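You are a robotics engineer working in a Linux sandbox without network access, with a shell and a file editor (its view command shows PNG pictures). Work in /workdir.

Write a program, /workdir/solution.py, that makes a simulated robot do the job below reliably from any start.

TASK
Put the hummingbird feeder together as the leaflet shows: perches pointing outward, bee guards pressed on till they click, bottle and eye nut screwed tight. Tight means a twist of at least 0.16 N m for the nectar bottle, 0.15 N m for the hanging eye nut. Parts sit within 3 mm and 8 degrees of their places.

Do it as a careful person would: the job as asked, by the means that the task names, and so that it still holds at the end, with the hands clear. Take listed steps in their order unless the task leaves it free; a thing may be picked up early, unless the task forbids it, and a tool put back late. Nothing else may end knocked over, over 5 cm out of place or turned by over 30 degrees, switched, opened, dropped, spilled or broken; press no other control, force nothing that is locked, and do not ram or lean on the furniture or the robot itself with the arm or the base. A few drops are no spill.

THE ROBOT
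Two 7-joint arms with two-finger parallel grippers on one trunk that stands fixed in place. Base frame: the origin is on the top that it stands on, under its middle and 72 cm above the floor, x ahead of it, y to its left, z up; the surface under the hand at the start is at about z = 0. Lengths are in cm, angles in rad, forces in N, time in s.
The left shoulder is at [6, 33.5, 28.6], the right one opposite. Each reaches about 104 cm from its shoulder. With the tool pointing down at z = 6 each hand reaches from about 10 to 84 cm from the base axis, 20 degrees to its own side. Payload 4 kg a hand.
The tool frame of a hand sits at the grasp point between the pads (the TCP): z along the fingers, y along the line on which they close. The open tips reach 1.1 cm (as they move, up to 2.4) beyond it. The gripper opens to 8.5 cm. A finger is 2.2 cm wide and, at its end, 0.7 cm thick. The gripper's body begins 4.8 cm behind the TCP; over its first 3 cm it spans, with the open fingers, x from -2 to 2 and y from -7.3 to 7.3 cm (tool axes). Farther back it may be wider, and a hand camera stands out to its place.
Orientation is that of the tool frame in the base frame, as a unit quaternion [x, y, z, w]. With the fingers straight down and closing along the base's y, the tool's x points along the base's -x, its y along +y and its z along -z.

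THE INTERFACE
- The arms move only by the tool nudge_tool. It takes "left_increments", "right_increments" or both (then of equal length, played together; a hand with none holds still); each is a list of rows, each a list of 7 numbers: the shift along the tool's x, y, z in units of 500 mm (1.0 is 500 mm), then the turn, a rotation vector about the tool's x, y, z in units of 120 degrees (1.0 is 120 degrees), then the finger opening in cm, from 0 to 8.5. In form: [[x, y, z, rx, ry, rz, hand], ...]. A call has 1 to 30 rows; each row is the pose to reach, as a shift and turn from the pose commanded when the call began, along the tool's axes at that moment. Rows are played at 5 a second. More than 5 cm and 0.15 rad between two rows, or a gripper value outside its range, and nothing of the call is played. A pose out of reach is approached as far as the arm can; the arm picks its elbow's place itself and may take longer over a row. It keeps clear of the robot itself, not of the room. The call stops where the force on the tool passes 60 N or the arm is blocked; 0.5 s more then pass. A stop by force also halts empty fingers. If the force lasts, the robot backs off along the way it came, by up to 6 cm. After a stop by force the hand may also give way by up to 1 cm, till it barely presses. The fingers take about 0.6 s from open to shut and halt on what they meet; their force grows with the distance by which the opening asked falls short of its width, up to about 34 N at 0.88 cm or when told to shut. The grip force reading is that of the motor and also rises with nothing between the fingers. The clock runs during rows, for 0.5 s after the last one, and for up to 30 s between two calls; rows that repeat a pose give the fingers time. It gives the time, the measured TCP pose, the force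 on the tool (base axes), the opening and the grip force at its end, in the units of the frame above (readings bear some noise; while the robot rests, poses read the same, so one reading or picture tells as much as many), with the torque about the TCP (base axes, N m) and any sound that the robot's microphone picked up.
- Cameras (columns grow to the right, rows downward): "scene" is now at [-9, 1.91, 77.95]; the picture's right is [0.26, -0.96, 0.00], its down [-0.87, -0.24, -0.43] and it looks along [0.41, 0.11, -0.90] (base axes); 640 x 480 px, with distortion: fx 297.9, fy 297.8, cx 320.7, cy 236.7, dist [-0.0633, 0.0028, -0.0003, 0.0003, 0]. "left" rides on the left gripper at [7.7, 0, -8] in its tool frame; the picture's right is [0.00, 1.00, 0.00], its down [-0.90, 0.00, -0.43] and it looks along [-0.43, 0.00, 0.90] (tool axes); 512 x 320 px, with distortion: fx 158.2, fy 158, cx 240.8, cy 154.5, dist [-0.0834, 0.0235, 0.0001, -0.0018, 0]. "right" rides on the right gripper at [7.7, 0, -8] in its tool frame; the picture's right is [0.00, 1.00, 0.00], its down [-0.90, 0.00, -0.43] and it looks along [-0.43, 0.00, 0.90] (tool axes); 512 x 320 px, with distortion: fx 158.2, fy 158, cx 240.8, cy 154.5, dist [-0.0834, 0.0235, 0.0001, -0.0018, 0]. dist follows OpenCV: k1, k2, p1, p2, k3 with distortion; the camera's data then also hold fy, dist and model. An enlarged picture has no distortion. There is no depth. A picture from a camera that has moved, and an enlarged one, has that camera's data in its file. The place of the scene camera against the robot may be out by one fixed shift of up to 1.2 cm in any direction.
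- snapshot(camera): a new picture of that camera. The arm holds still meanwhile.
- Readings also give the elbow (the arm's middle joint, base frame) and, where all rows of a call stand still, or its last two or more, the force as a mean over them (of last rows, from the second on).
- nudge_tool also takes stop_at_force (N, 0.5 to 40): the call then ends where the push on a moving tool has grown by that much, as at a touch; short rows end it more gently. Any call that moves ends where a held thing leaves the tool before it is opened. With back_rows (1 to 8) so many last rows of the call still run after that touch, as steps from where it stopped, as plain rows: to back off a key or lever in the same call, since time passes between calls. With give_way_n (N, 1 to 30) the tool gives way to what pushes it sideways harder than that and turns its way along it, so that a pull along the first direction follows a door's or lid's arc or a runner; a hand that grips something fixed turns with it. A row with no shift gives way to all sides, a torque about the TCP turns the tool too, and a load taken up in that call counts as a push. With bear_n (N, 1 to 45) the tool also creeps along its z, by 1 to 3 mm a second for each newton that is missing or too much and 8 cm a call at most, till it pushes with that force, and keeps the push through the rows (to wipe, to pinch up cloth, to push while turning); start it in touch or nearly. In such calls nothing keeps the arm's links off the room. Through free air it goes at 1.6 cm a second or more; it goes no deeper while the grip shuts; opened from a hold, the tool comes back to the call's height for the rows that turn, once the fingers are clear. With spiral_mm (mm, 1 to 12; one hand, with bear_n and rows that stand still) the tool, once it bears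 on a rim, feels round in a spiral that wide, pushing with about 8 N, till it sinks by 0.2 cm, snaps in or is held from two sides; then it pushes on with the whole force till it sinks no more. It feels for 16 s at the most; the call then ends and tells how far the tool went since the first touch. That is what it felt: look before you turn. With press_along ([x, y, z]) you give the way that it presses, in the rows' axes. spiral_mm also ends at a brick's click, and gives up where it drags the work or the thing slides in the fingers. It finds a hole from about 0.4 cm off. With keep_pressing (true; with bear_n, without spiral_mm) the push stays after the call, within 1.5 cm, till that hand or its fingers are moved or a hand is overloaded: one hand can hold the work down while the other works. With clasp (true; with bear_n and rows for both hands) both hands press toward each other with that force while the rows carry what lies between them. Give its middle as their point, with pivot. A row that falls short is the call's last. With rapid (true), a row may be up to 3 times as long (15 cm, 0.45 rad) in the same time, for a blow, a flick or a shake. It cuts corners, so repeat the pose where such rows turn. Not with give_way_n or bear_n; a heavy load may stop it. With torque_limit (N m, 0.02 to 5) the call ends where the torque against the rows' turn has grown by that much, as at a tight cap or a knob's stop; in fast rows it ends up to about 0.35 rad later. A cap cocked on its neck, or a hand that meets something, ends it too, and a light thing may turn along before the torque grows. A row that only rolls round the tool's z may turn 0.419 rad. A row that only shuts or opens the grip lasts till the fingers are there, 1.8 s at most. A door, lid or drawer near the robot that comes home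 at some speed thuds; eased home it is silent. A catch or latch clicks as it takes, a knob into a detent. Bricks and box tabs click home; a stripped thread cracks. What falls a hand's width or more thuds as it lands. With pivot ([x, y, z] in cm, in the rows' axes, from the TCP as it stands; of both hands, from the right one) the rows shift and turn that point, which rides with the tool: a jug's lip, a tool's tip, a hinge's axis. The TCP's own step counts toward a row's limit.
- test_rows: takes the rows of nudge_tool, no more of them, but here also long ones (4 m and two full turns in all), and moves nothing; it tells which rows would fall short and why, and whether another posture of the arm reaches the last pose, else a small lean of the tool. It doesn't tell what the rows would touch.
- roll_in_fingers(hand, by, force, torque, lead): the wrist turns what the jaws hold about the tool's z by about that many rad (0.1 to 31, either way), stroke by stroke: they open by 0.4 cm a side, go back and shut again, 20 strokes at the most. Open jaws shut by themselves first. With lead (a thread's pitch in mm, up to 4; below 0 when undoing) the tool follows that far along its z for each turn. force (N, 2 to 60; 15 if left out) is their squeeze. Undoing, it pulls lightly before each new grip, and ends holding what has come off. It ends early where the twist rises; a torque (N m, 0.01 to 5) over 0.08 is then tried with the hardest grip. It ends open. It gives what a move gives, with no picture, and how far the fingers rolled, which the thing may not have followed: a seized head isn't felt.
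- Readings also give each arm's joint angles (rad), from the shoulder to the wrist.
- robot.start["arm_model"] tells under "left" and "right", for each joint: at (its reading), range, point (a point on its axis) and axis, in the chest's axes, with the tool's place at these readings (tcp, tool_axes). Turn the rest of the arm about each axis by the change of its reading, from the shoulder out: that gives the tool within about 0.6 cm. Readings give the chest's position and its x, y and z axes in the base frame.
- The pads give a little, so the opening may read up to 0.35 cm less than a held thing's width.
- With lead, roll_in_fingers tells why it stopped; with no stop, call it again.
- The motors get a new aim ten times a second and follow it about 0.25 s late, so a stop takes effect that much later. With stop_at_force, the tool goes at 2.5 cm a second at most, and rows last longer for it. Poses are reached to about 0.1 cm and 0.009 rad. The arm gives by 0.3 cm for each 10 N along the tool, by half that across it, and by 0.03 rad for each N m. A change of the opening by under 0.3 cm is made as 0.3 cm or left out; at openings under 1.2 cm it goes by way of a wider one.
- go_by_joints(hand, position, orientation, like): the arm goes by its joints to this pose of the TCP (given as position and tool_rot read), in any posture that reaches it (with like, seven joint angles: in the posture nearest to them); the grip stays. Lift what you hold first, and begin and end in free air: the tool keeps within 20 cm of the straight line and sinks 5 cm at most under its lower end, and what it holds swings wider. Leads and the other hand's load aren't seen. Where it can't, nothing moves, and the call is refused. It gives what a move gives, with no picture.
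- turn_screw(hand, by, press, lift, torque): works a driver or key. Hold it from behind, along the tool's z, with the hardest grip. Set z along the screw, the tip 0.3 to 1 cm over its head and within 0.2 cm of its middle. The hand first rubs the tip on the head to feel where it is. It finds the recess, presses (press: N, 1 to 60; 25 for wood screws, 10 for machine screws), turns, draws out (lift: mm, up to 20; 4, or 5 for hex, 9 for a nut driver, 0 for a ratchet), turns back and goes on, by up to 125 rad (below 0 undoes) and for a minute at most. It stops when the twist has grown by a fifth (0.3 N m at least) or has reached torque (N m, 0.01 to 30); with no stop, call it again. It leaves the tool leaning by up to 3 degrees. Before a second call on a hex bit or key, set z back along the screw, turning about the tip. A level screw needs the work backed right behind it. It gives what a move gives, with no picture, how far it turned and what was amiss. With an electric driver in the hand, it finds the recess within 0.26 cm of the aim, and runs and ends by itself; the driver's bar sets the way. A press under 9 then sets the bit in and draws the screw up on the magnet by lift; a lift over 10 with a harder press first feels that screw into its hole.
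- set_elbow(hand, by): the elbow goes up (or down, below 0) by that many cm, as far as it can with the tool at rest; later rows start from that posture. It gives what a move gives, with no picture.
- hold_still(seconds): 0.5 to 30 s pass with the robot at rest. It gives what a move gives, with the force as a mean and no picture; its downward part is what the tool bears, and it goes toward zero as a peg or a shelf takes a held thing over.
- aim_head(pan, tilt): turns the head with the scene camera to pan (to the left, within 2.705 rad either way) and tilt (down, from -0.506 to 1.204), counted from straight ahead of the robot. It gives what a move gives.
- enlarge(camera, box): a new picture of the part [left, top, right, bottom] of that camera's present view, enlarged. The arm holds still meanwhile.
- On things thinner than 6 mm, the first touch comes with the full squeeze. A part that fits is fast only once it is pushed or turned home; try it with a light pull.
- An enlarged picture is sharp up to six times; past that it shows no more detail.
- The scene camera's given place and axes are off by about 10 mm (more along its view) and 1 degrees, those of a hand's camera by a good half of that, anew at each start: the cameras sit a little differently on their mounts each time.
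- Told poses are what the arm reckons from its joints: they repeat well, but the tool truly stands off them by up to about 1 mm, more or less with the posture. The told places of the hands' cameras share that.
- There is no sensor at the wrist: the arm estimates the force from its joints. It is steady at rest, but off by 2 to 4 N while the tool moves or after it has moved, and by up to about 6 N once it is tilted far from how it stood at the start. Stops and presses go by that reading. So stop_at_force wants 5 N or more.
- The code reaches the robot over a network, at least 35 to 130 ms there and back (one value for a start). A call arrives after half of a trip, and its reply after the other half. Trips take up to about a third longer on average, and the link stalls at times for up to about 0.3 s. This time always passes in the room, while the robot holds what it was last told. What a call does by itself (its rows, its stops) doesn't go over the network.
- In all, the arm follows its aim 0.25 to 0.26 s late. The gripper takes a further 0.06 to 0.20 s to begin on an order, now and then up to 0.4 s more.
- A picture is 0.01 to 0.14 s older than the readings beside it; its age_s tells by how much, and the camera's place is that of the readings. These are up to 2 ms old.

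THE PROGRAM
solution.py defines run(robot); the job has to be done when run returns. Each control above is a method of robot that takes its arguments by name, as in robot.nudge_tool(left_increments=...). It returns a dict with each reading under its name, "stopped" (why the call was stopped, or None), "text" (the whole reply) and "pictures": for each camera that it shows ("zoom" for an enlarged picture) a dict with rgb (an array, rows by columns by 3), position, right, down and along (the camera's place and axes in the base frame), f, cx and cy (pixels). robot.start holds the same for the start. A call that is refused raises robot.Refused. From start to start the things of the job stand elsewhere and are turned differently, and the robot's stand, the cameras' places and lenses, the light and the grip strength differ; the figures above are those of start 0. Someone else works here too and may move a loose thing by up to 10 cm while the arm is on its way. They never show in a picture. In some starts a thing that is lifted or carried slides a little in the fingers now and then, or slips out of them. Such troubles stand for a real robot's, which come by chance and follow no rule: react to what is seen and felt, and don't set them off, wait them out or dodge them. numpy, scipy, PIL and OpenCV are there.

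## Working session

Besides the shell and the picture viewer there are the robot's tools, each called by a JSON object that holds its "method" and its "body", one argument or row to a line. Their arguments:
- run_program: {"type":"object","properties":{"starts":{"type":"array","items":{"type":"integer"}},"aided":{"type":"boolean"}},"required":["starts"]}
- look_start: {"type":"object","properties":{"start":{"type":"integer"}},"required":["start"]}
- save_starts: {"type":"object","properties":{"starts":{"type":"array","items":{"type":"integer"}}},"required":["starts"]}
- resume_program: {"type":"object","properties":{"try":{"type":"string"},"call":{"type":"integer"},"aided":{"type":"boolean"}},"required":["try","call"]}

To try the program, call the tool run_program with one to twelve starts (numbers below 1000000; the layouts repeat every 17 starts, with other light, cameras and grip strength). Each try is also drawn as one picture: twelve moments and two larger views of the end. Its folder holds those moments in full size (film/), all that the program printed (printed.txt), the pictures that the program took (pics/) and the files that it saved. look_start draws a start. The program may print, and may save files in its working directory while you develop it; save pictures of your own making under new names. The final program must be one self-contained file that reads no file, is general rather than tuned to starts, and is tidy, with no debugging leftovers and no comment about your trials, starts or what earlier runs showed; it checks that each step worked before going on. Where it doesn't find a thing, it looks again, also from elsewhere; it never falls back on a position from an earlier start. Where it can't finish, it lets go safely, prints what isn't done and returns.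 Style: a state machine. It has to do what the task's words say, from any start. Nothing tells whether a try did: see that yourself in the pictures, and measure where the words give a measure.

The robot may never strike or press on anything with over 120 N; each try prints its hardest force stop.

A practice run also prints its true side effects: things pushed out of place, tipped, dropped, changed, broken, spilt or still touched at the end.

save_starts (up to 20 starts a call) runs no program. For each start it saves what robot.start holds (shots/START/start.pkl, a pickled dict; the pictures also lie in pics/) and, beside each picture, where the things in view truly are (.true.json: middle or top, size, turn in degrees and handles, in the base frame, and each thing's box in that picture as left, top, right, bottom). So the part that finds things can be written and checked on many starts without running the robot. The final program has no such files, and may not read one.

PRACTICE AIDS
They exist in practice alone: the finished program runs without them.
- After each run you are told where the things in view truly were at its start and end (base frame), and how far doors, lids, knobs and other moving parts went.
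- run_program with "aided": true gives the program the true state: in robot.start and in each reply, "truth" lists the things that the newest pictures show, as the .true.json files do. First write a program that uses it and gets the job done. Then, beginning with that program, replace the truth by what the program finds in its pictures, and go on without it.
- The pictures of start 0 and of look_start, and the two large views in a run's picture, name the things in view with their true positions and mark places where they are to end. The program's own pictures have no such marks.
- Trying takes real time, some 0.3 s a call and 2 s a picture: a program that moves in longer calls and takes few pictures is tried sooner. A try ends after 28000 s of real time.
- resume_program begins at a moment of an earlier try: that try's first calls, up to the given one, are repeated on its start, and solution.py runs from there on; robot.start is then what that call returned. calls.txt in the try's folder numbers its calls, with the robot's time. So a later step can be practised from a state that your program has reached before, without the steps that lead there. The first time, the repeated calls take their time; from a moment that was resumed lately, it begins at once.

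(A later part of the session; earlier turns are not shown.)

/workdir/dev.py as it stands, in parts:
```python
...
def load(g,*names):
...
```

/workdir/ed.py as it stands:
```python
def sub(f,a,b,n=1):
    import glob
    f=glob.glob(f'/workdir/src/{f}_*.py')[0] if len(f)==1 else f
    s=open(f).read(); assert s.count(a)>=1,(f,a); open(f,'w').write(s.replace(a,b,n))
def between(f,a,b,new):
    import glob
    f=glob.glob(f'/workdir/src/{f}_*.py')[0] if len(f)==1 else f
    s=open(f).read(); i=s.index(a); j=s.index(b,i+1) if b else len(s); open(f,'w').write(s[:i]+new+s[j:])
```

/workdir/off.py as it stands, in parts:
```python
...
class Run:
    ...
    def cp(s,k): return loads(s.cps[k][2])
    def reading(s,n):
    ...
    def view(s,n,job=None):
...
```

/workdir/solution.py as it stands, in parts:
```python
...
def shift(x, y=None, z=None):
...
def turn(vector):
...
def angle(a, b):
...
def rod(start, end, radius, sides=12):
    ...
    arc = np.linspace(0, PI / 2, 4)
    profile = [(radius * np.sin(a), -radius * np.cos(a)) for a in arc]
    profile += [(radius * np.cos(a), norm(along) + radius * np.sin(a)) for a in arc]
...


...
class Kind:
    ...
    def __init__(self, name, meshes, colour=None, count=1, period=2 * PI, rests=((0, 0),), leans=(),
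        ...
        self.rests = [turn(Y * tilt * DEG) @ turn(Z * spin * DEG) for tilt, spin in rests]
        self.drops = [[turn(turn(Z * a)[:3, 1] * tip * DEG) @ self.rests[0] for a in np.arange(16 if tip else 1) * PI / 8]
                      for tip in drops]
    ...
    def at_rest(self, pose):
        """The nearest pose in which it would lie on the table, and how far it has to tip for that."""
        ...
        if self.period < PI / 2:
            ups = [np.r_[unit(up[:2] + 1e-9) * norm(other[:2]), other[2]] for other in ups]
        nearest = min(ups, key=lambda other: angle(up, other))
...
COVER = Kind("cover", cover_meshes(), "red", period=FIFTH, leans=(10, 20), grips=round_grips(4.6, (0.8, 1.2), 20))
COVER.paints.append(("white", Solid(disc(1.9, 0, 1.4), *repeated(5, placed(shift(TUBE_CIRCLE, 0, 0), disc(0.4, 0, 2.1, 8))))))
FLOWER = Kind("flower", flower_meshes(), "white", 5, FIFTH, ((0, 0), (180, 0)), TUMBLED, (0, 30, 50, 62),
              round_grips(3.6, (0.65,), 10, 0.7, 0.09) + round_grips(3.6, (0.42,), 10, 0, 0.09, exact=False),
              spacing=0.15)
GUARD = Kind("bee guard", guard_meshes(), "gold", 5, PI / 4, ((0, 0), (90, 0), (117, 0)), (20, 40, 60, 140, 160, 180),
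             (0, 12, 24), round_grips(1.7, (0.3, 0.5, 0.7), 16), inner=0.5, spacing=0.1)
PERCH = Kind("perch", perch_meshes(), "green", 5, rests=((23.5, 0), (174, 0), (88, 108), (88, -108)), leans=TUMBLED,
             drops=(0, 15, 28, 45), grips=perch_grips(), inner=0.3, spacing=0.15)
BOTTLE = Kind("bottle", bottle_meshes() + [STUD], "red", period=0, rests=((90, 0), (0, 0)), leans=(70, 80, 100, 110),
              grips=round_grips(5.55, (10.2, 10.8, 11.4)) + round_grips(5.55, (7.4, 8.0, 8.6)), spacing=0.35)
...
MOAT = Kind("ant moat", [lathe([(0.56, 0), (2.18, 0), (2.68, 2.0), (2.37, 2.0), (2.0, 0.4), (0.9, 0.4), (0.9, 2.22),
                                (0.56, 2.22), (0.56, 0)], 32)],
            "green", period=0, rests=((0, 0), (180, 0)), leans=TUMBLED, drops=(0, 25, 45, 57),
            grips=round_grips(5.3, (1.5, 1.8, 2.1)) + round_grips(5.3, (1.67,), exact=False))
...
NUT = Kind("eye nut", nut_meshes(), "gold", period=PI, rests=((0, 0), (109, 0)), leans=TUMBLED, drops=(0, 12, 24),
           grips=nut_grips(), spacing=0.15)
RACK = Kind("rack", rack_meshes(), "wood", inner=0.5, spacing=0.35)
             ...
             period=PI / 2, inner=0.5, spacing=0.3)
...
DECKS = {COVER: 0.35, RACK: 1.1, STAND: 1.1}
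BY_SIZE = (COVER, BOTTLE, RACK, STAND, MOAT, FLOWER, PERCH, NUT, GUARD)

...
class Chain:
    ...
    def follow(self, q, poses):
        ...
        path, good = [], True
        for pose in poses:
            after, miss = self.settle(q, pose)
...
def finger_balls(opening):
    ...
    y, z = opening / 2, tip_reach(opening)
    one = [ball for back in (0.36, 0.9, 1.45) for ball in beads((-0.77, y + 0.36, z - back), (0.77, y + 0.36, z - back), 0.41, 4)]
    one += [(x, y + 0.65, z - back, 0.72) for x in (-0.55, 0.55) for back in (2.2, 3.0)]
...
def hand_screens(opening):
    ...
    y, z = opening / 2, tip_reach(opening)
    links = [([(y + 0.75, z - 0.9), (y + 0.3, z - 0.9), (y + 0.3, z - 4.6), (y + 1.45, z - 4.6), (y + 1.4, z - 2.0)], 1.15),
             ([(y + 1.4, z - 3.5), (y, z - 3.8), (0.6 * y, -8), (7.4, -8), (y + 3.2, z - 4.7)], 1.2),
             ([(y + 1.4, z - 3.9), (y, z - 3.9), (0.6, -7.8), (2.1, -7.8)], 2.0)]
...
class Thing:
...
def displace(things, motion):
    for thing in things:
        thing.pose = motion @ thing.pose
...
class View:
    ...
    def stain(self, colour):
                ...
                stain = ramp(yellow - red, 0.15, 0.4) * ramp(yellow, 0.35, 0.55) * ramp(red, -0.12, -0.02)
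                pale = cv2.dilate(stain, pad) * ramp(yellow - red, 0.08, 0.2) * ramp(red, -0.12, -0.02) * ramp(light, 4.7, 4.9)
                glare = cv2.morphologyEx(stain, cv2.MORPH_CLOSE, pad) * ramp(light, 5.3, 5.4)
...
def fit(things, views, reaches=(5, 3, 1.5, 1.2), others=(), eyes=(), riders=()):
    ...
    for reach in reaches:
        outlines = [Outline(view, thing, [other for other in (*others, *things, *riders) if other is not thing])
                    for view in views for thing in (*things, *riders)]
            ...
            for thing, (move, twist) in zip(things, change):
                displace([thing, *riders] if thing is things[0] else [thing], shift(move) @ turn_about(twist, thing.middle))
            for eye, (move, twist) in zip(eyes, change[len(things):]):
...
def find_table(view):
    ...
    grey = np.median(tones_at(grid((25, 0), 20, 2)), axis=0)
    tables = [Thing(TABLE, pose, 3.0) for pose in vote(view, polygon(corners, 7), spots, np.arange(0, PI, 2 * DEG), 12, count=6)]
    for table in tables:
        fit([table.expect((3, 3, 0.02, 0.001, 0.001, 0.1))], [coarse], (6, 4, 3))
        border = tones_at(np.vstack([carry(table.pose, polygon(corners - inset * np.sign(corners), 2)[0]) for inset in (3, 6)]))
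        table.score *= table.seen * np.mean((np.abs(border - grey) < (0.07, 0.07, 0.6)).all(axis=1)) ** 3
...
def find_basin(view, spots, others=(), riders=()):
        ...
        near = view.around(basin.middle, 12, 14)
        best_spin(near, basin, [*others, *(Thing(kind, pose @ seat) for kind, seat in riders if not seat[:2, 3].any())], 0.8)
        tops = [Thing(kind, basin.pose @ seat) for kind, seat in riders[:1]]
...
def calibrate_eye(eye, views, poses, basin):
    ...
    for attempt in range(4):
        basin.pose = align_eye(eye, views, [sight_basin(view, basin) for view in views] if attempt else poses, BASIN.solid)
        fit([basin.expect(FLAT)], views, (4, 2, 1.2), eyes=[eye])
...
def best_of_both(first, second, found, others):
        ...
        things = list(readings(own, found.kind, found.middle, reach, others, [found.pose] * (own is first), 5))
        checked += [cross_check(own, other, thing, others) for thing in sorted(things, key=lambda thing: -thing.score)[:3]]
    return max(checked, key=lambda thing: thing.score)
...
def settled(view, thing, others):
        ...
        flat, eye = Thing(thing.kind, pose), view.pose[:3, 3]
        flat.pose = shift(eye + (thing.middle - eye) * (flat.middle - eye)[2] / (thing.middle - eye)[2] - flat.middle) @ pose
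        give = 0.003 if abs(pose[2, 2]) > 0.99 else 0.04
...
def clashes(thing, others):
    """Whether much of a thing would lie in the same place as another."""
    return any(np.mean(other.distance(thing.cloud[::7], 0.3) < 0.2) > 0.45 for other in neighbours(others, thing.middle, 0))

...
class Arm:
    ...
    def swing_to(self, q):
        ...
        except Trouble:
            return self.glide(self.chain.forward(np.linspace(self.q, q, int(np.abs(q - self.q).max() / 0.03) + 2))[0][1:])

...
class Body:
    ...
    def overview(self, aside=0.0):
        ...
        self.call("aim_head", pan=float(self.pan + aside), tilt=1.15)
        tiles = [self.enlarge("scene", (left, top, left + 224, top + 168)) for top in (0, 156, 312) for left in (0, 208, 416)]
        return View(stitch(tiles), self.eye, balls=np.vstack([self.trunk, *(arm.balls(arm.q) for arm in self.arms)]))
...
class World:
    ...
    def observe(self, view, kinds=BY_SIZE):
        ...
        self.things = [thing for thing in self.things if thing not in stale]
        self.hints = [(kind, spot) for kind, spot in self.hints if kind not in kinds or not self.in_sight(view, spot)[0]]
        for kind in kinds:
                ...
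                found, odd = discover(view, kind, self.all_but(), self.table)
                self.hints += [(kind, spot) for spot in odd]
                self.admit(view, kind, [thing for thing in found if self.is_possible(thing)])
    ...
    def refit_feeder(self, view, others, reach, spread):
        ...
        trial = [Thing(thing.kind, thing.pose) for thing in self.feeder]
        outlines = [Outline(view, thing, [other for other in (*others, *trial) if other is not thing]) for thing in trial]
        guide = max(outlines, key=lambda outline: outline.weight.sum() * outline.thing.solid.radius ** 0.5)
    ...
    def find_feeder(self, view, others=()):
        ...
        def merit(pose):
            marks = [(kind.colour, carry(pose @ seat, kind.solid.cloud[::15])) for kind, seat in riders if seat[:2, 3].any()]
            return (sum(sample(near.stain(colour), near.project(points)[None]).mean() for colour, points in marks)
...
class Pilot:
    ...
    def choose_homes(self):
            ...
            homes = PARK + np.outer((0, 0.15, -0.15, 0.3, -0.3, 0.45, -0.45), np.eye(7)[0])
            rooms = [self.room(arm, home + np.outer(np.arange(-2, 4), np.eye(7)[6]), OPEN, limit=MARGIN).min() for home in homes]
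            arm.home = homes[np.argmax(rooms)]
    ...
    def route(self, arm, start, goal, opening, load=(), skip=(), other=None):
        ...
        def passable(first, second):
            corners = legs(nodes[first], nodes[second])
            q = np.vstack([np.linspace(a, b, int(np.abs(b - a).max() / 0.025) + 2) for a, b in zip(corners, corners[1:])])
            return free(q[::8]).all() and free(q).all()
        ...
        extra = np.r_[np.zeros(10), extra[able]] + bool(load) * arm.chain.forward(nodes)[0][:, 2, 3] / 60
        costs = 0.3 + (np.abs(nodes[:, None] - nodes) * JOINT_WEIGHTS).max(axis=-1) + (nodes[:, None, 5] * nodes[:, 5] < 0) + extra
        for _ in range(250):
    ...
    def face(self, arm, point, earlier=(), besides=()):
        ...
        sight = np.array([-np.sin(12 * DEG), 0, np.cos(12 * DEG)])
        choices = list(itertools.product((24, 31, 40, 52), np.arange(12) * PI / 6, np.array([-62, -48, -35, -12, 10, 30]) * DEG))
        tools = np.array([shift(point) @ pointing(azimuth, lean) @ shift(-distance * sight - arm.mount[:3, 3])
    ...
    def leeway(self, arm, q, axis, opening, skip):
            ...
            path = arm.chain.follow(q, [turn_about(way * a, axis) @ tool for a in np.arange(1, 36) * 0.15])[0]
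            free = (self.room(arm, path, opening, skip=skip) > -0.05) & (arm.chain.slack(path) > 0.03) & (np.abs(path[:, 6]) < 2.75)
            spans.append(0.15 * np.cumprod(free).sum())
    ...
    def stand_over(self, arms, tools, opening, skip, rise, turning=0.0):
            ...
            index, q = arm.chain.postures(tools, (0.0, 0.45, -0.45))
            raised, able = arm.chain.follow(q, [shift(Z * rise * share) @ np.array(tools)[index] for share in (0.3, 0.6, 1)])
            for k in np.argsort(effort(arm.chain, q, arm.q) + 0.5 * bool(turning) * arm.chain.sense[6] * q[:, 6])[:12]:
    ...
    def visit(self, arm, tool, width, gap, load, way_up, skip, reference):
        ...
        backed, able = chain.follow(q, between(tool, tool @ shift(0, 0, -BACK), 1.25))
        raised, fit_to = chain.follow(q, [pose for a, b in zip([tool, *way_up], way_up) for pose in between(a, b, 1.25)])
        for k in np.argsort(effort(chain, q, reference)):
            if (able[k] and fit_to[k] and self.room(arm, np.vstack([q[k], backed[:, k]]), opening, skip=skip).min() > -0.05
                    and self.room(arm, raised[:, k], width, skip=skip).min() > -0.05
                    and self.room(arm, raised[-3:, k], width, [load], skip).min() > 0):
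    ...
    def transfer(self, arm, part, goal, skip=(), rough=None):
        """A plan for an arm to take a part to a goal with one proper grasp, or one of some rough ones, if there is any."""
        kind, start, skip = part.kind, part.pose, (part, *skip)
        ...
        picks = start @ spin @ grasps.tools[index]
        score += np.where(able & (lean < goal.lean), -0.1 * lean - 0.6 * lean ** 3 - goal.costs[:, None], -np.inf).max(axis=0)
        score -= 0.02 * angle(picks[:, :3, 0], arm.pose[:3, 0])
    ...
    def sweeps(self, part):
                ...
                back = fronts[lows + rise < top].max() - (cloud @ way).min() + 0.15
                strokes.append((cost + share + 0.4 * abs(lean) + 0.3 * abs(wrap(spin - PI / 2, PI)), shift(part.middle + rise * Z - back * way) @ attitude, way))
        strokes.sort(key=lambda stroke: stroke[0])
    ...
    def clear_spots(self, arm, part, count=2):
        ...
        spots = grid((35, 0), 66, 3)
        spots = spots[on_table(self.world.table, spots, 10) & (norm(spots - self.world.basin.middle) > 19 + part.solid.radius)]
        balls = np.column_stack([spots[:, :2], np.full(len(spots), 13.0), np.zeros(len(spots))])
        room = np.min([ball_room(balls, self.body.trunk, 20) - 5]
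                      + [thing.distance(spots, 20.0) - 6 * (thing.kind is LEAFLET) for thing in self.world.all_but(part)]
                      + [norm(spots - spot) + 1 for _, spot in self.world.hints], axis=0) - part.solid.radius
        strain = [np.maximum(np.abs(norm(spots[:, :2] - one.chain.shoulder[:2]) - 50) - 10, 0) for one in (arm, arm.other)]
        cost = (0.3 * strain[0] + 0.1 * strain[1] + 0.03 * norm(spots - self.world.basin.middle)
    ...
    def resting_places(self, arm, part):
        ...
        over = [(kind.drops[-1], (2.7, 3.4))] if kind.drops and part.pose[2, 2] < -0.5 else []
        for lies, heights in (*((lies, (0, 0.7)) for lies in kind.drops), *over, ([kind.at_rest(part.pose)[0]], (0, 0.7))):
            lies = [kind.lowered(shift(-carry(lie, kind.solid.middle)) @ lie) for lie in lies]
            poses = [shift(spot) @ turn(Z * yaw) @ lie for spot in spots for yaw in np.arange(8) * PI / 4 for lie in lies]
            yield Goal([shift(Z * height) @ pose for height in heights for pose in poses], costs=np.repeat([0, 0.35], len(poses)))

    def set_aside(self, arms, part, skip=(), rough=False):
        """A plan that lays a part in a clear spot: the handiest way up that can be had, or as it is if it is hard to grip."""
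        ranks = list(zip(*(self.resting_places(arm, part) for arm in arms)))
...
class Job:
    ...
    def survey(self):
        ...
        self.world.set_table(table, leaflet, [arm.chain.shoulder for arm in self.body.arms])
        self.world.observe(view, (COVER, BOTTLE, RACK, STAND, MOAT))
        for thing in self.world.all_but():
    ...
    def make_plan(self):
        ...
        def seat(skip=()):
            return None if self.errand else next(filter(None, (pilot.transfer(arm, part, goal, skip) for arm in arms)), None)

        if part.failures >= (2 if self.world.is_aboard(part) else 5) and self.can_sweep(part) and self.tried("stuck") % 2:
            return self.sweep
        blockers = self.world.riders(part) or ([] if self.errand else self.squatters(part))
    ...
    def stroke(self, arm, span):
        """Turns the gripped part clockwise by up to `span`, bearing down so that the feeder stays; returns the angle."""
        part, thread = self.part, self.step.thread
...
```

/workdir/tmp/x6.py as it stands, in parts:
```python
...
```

```bash
cd /workdir && cp solution.py tmp/before.py && cat > tmp/e34.py <<'EOF'
exec(open('ed.py').read())
import glob
def brk(f,key,at,indent=None):
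    """break the line holding key before the text at; indent to the innermost open bracket"""
    f=glob.glob(f'/workdir/src/{f}_*.py')[0]; L=open(f).read().split('\n')
    k=[i for i,l in enumerate(L) if key in l and len(l)>120]; assert len(k)==1,(f,key,k); k=k[0]; l=L[k]; p=l.index(at); st=[]
    for i,c in enumerate(l[:p]):
        if c in'([{': st.append(i)
        if c in')]}' and st: st.pop()
    col=st[-1]+1 if indent is None else indent
    L[k:k+1]=[l[:p].rstrip(),' '*col+l[p:]]; open(f,'w').write('\n'.join(L))
brk('c','self.drops = [[','for a in')
brk('c','COVER.paints.append','*repeated')
brk('d','one = [ball for back','for ball in beads')
sub('d','    links = [([(y + 0.75, z - 0.9), (y + 0.3, z - 0.9), (y + 0.3, z - 4.6), (y + 1.45, z - 4.6), (y + 1.4, z - 2.0)], 1.15),','    links = [([(y + 0.75, z - 0.9), (y + 0.3, z - 0.9), (y + 0.3, z - 4.6), (y + 1.45, z - 4.6),\n               (y + 1.4, z - 2.0)], 1.15),')
sub('e','pale = cv2.dilate(stain, pad) * ramp(yellow - red, 0.08, 0.2) * ramp(red, -0.12, -0.02) * ramp(light, 4.7, 4.9)','pale = (cv2.dilate(stain, pad) * ramp(yellow - red, 0.08, 0.2) * ramp(red, -0.12, -0.02)\n                        * ramp(light, 4.7, 4.9))')
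brk('e','displace([thing, *riders]','shift(move)')
brk('f','tables = [Thing(TABLE','for pose in')
brk('f','border = tones_at','for inset')
brk('f','best_spin(near, basin','for kind, seat')
brk('f','basin.pose = align_eye','BASIN.solid')
brk('f','checked += [cross_check','for thing in')
sub('f','        flat.pose = shift(eye + (thing.middle - eye) * (flat.middle - eye)[2] / (thing.middle - eye)[2] - flat.middle) @ pose','        ray = thing.middle - eye\n        flat.pose = shift(eye + ray * (flat.middle - eye)[2] / ray[2] - flat.middle) @ pose')
brk('f','return any(np.mean(other.distance','for other in')
sub('g','            return self.glide(self.chain.forward(np.linspace(self.q, q, int(np.abs(q - self.q).max() / 0.03) + 2))[0][1:])','            way = np.linspace(self.q, q, int(np.abs(q - self.q).max() / 0.03) + 2)\n            return self.glide(self.chain.forward(way)[0][1:])')
brk('g','tiles = [self.enlarge','for top in')
brk('h','self.hints = [(kind, spot)','if kind not')
brk('h','outlines = [Outline','for thing in trial')
brk('h','marks = [(kind.colour','for kind, seat')
brk('i','rooms = [self.room','for home in')
brk('i','q = np.vstack([np.linspace(a, b, int','for a, b in')
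sub('i','costs = 0.3 + (np.abs(nodes[:, None] - nodes) * JOINT_WEIGHTS).max(axis=-1) + (nodes[:, None, 5] * nodes[:, 5] < 0) + extra','costs = (0.3 + (np.abs(nodes[:, None] - nodes) * JOINT_WEIGHTS).max(axis=-1)\n                 + (nodes[:, None, 5] * nodes[:, 5] < 0) + extra)')
brk('i','choices = list(itertools','np.array([-62')
sub('i','free = (self.room(arm, path, opening, skip=skip) > -0.05) & (arm.chain.slack(path) > 0.03) & (np.abs(path[:, 6]) < 2.75)','free = ((self.room(arm, path, opening, skip=skip) > -0.05) & (arm.chain.slack(path) > 0.03)\n                    & (np.abs(path[:, 6]) < 2.75))')
brk('i','raised, able = arm.chain.follow','for share')
brk('i','raised, fit_to = chain.follow','for pose in')
sub('i','            if (able[k] and fit_to[k] and self.room(arm, np.vstack([q[k], backed[:, k]]), opening, skip=skip).min() > -0.05','            if (able[k] and fit_to[k]\n                    and self.room(arm, np.vstack([q[k], backed[:, k]]), opening, skip=skip).min() > -0.05')
sub('i','A plan for an arm to take a part to a goal with one proper grasp, or one of some rough ones, if there is any.','A plan for an arm to take a part to a goal in a proper grasp, or in a rough one, if there is any.')
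brk('i','score += np.where(able','-np.inf')
brk('i','strokes.append((cost','shift(part.middle')
brk('i','spots = spots[on_table(self.world.table','& (norm')
brk('i','+ [thing.distance(spots, 20.0)','for thing in')
brk('i','strain = [np.maximum','for one in')
sub('i','''        for lies, heights in (*((lies, (0, 0.7)) for lies in kind.drops), *over, ([kind.at_rest(part.pose)[0]], (0, 0.7))):
''','''        as_it_is = [kind.at_rest(part.pose)[0]], (0, 0.7)
        for lies, heights in (*((lies, (0, 0.7)) for lies in kind.drops), *over, as_it_is):
''')
brk('i','poses = [shift(spot) @ turn(Z * yaw)','for spot in')
brk('i','yield Goal([shift(Z * height)','costs=')
sub('i','A plan that lays a part in a clear spot: the handiest way up that can be had, or as it is if it is hard to grip.','A plan that lays a part in a clear spot: the handiest way up, or as it is if it is hard to grip.')
sub('j','(COVER, BOTTLE, RACK, STAND, MOAT)','LARGE',9)
sub('c','BY_SIZE = (COVER, BOTTLE, RACK, STAND, MOAT, FLOWER, PERCH, NUT, GUARD)','LARGE = (COVER, BOTTLE, RACK, STAND, MOAT)\nBY_SIZE = (*LARGE, FLOWER, PERCH, NUT, GUARD)')
sub('j','''            return None if self.errand else next(filter(None, (pilot.transfer(arm, part, goal, skip) for arm in arms)), None)
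''','''            plans = (pilot.transfer(arm, part, goal, skip) for arm in arms)
            return None if self.errand else next(filter(None, plans), None)
''')
sub('j','''        if part.failures >= (2 if self.world.is_aboard(part) else 5) and self.can_sweep(part) and self.tried("stuck") % 2:
''','''        stuck = part.failures >= (2 if self.world.is_aboard(part) else 5)
        if stuck and self.can_sweep(part) and self.tried("stuck") % 2:
''')
sub('j','Turns the gripped part clockwise by up to `span`, bearing down so that the feeder stays; returns the angle.','Turns the gripped part clockwise by up to `span`, bearing down to hold the feeder; returns the angle.')
EOF
python tmp/e34.py && python build.py final && awk 'length>120{print FILENAME":"FNR": "length}' src/*.py; python - <<'EOF'
import ast,difflib
a,b=(ast.unparse(ast.parse(open(f).read())).split('\n') for f in('/workdir/tmp/before.py','/workdir/solution.py'))
print('\n'.join(l[:170] for l in difflib.unified_diff(a,b,n=0,lineterm='') if l[0]=='+'))
EOF
```

```text
2977 lines
+++ 
+LARGE = (COVER, BOTTLE, RACK, STAND, MOAT)
+BY_SIZE = (*LARGE, FLOWER, PERCH, NUT, GUARD)
+        ray = thing.middle - eye
+        flat.pose = shift(eye + ray * (flat.middle - eye)[2] / ray[2] - flat.middle) @ pose
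+            way = np.linspace(self.q, q, int(np.abs(q - self.q).max() / 0.03) + 2)
+            return self.glide(self.chain.forward(way)[0][1:])
+        """A plan for an arm to take a part to a goal in a proper grasp, or in a rough one, if there is any."""
+        as_it_is = ([kind.at_rest(part.pose)[0]], (0, 0.7))
+        for lies, heights in (*((lies, (0, 0.7)) for lies in kind.drops), *over, as_it_is):
+        """A plan that lays a part in a clear spot: the handiest way up, or as it is if it is hard to grip."""
+        self.world.observe(view, LARGE)
+                self.world.observe(arm.photograph(thing.middle, max(thing.solid.radius + 3, 11)), LARGE)
+            plans = (pilot.transfer(arm, part, goal, skip) for arm in arms)
+            return None if self.errand else next(filter(None, plans), None)
+        stuck = part.failures >= (2 if self.world.is_aboard(part) else 5)
+        if stuck and self.can_sweep(part) and self.tried('stuck') % 2:
+        """Turns the gripped part clockwise by up to `span`, bearing down to hold the feeder; returns the angle."""
```

```bash
cd /workdir && export OMP_NUM_THREADS=1; cat > tmp/w10.py <<'EOF'
exec(open('off.py').read())
class Rb:
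    class Refused(Exception): pass
for f in sorted(glob.glob('shots/*/start.pkl'))[:6]:
    r=Rb(); r.start=pickle.load(open(f,'rb')); j=Job(r); print([(a.bias,a.mount[:3,3]) for a in j.body.arms])
R=Run('017_start82'); j=R.cp(64); w=j.world; old=(w.cells,w.visits); j4=R.cp(4)
w.chart(); print(len(old[0]),len(w.cells))
idx=cdist(w.cells,old[0]).argmin(1); w.visits=np.where(j4.world.visits[idx]>0,1,0)+1.2*(old[1][idx]-j4.world.visits[idx]); print((w.visits<.5).sum())
for k in range(10):
    s=w.least_seen(); w.visits+=.6*(norm(w.cells-s)<17); print(s)
D.job=j; j.body.reading.update(R.reading(253)); v,arm=R.view(min(m for m in R.shots if m>251),j); w.observe(v); print(w.visits.mean())
EOF
python tmp/w10.py 2>&1 | tail -22 | cut -c1-200
```

```text
[(array([0.02, 0.09, 0.08]), array([ 7.7,  0. , -8. ])), (array([-0.12,  0.  , -0.  ]), array([ 7.7,  0. , -8. ]))]
[(array([-0.09,  0.02,  0.08]), array([ 7.7,  0. , -8. ])), (array([ 0.01, -0.12,  0.03]), array([ 7.7, -0. , -8. ]))]
[(array([-0.08,  0.07,  0.08]), array([ 7.7,  0. , -8. ])), (array([-0.03, -0.09, -0.01]), array([ 7.7,  0. , -8. ]))]
[(array([-0.07, -0.06,  0.08]), array([ 7.7,  0. , -8. ])), (array([ 0.04, -0.09,  0.  ]), array([ 7.7,  0. , -8. ]))]
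[(array([0.09, 0.  , 0.08]), array([ 7.7, -0. , -8. ])), (array([0.01, 0.09, 0.02]), array([ 7.7,  0. , -8. ]))]
[(array([-0.04,  0.11,  0.13]), array([ 7.7,  0. , -8. ])), (array([-0.26, -0.09, -0.07]), array([ 7.7,  0. , -8. ]))]
609 544
72
[ 12.44 -61.12   0.5 ]
[20.44 14.88  0.5 ]
[76.44 -9.12  0.5 ]
[ 8.44 38.88  0.5 ]
[72.44 26.88  0.5 ]
[ 32.44 -13.12   0.5 ]
[ 36.44 -49.12   0.5 ]
[  8.44 -37.12   0.5 ]
[ 32.44 -69.12   0.5 ]
[0.44 6.88 0.5 ]
1.9253676470588237
```

```bash
cd /workdir && python build.py tmp/x6.py && rm -rf tmp/src_018 && cp -r src tmp/src_018 && python -c "import ast;ast.parse(open('solution.py').read())"
```

```text
3129 lines
```

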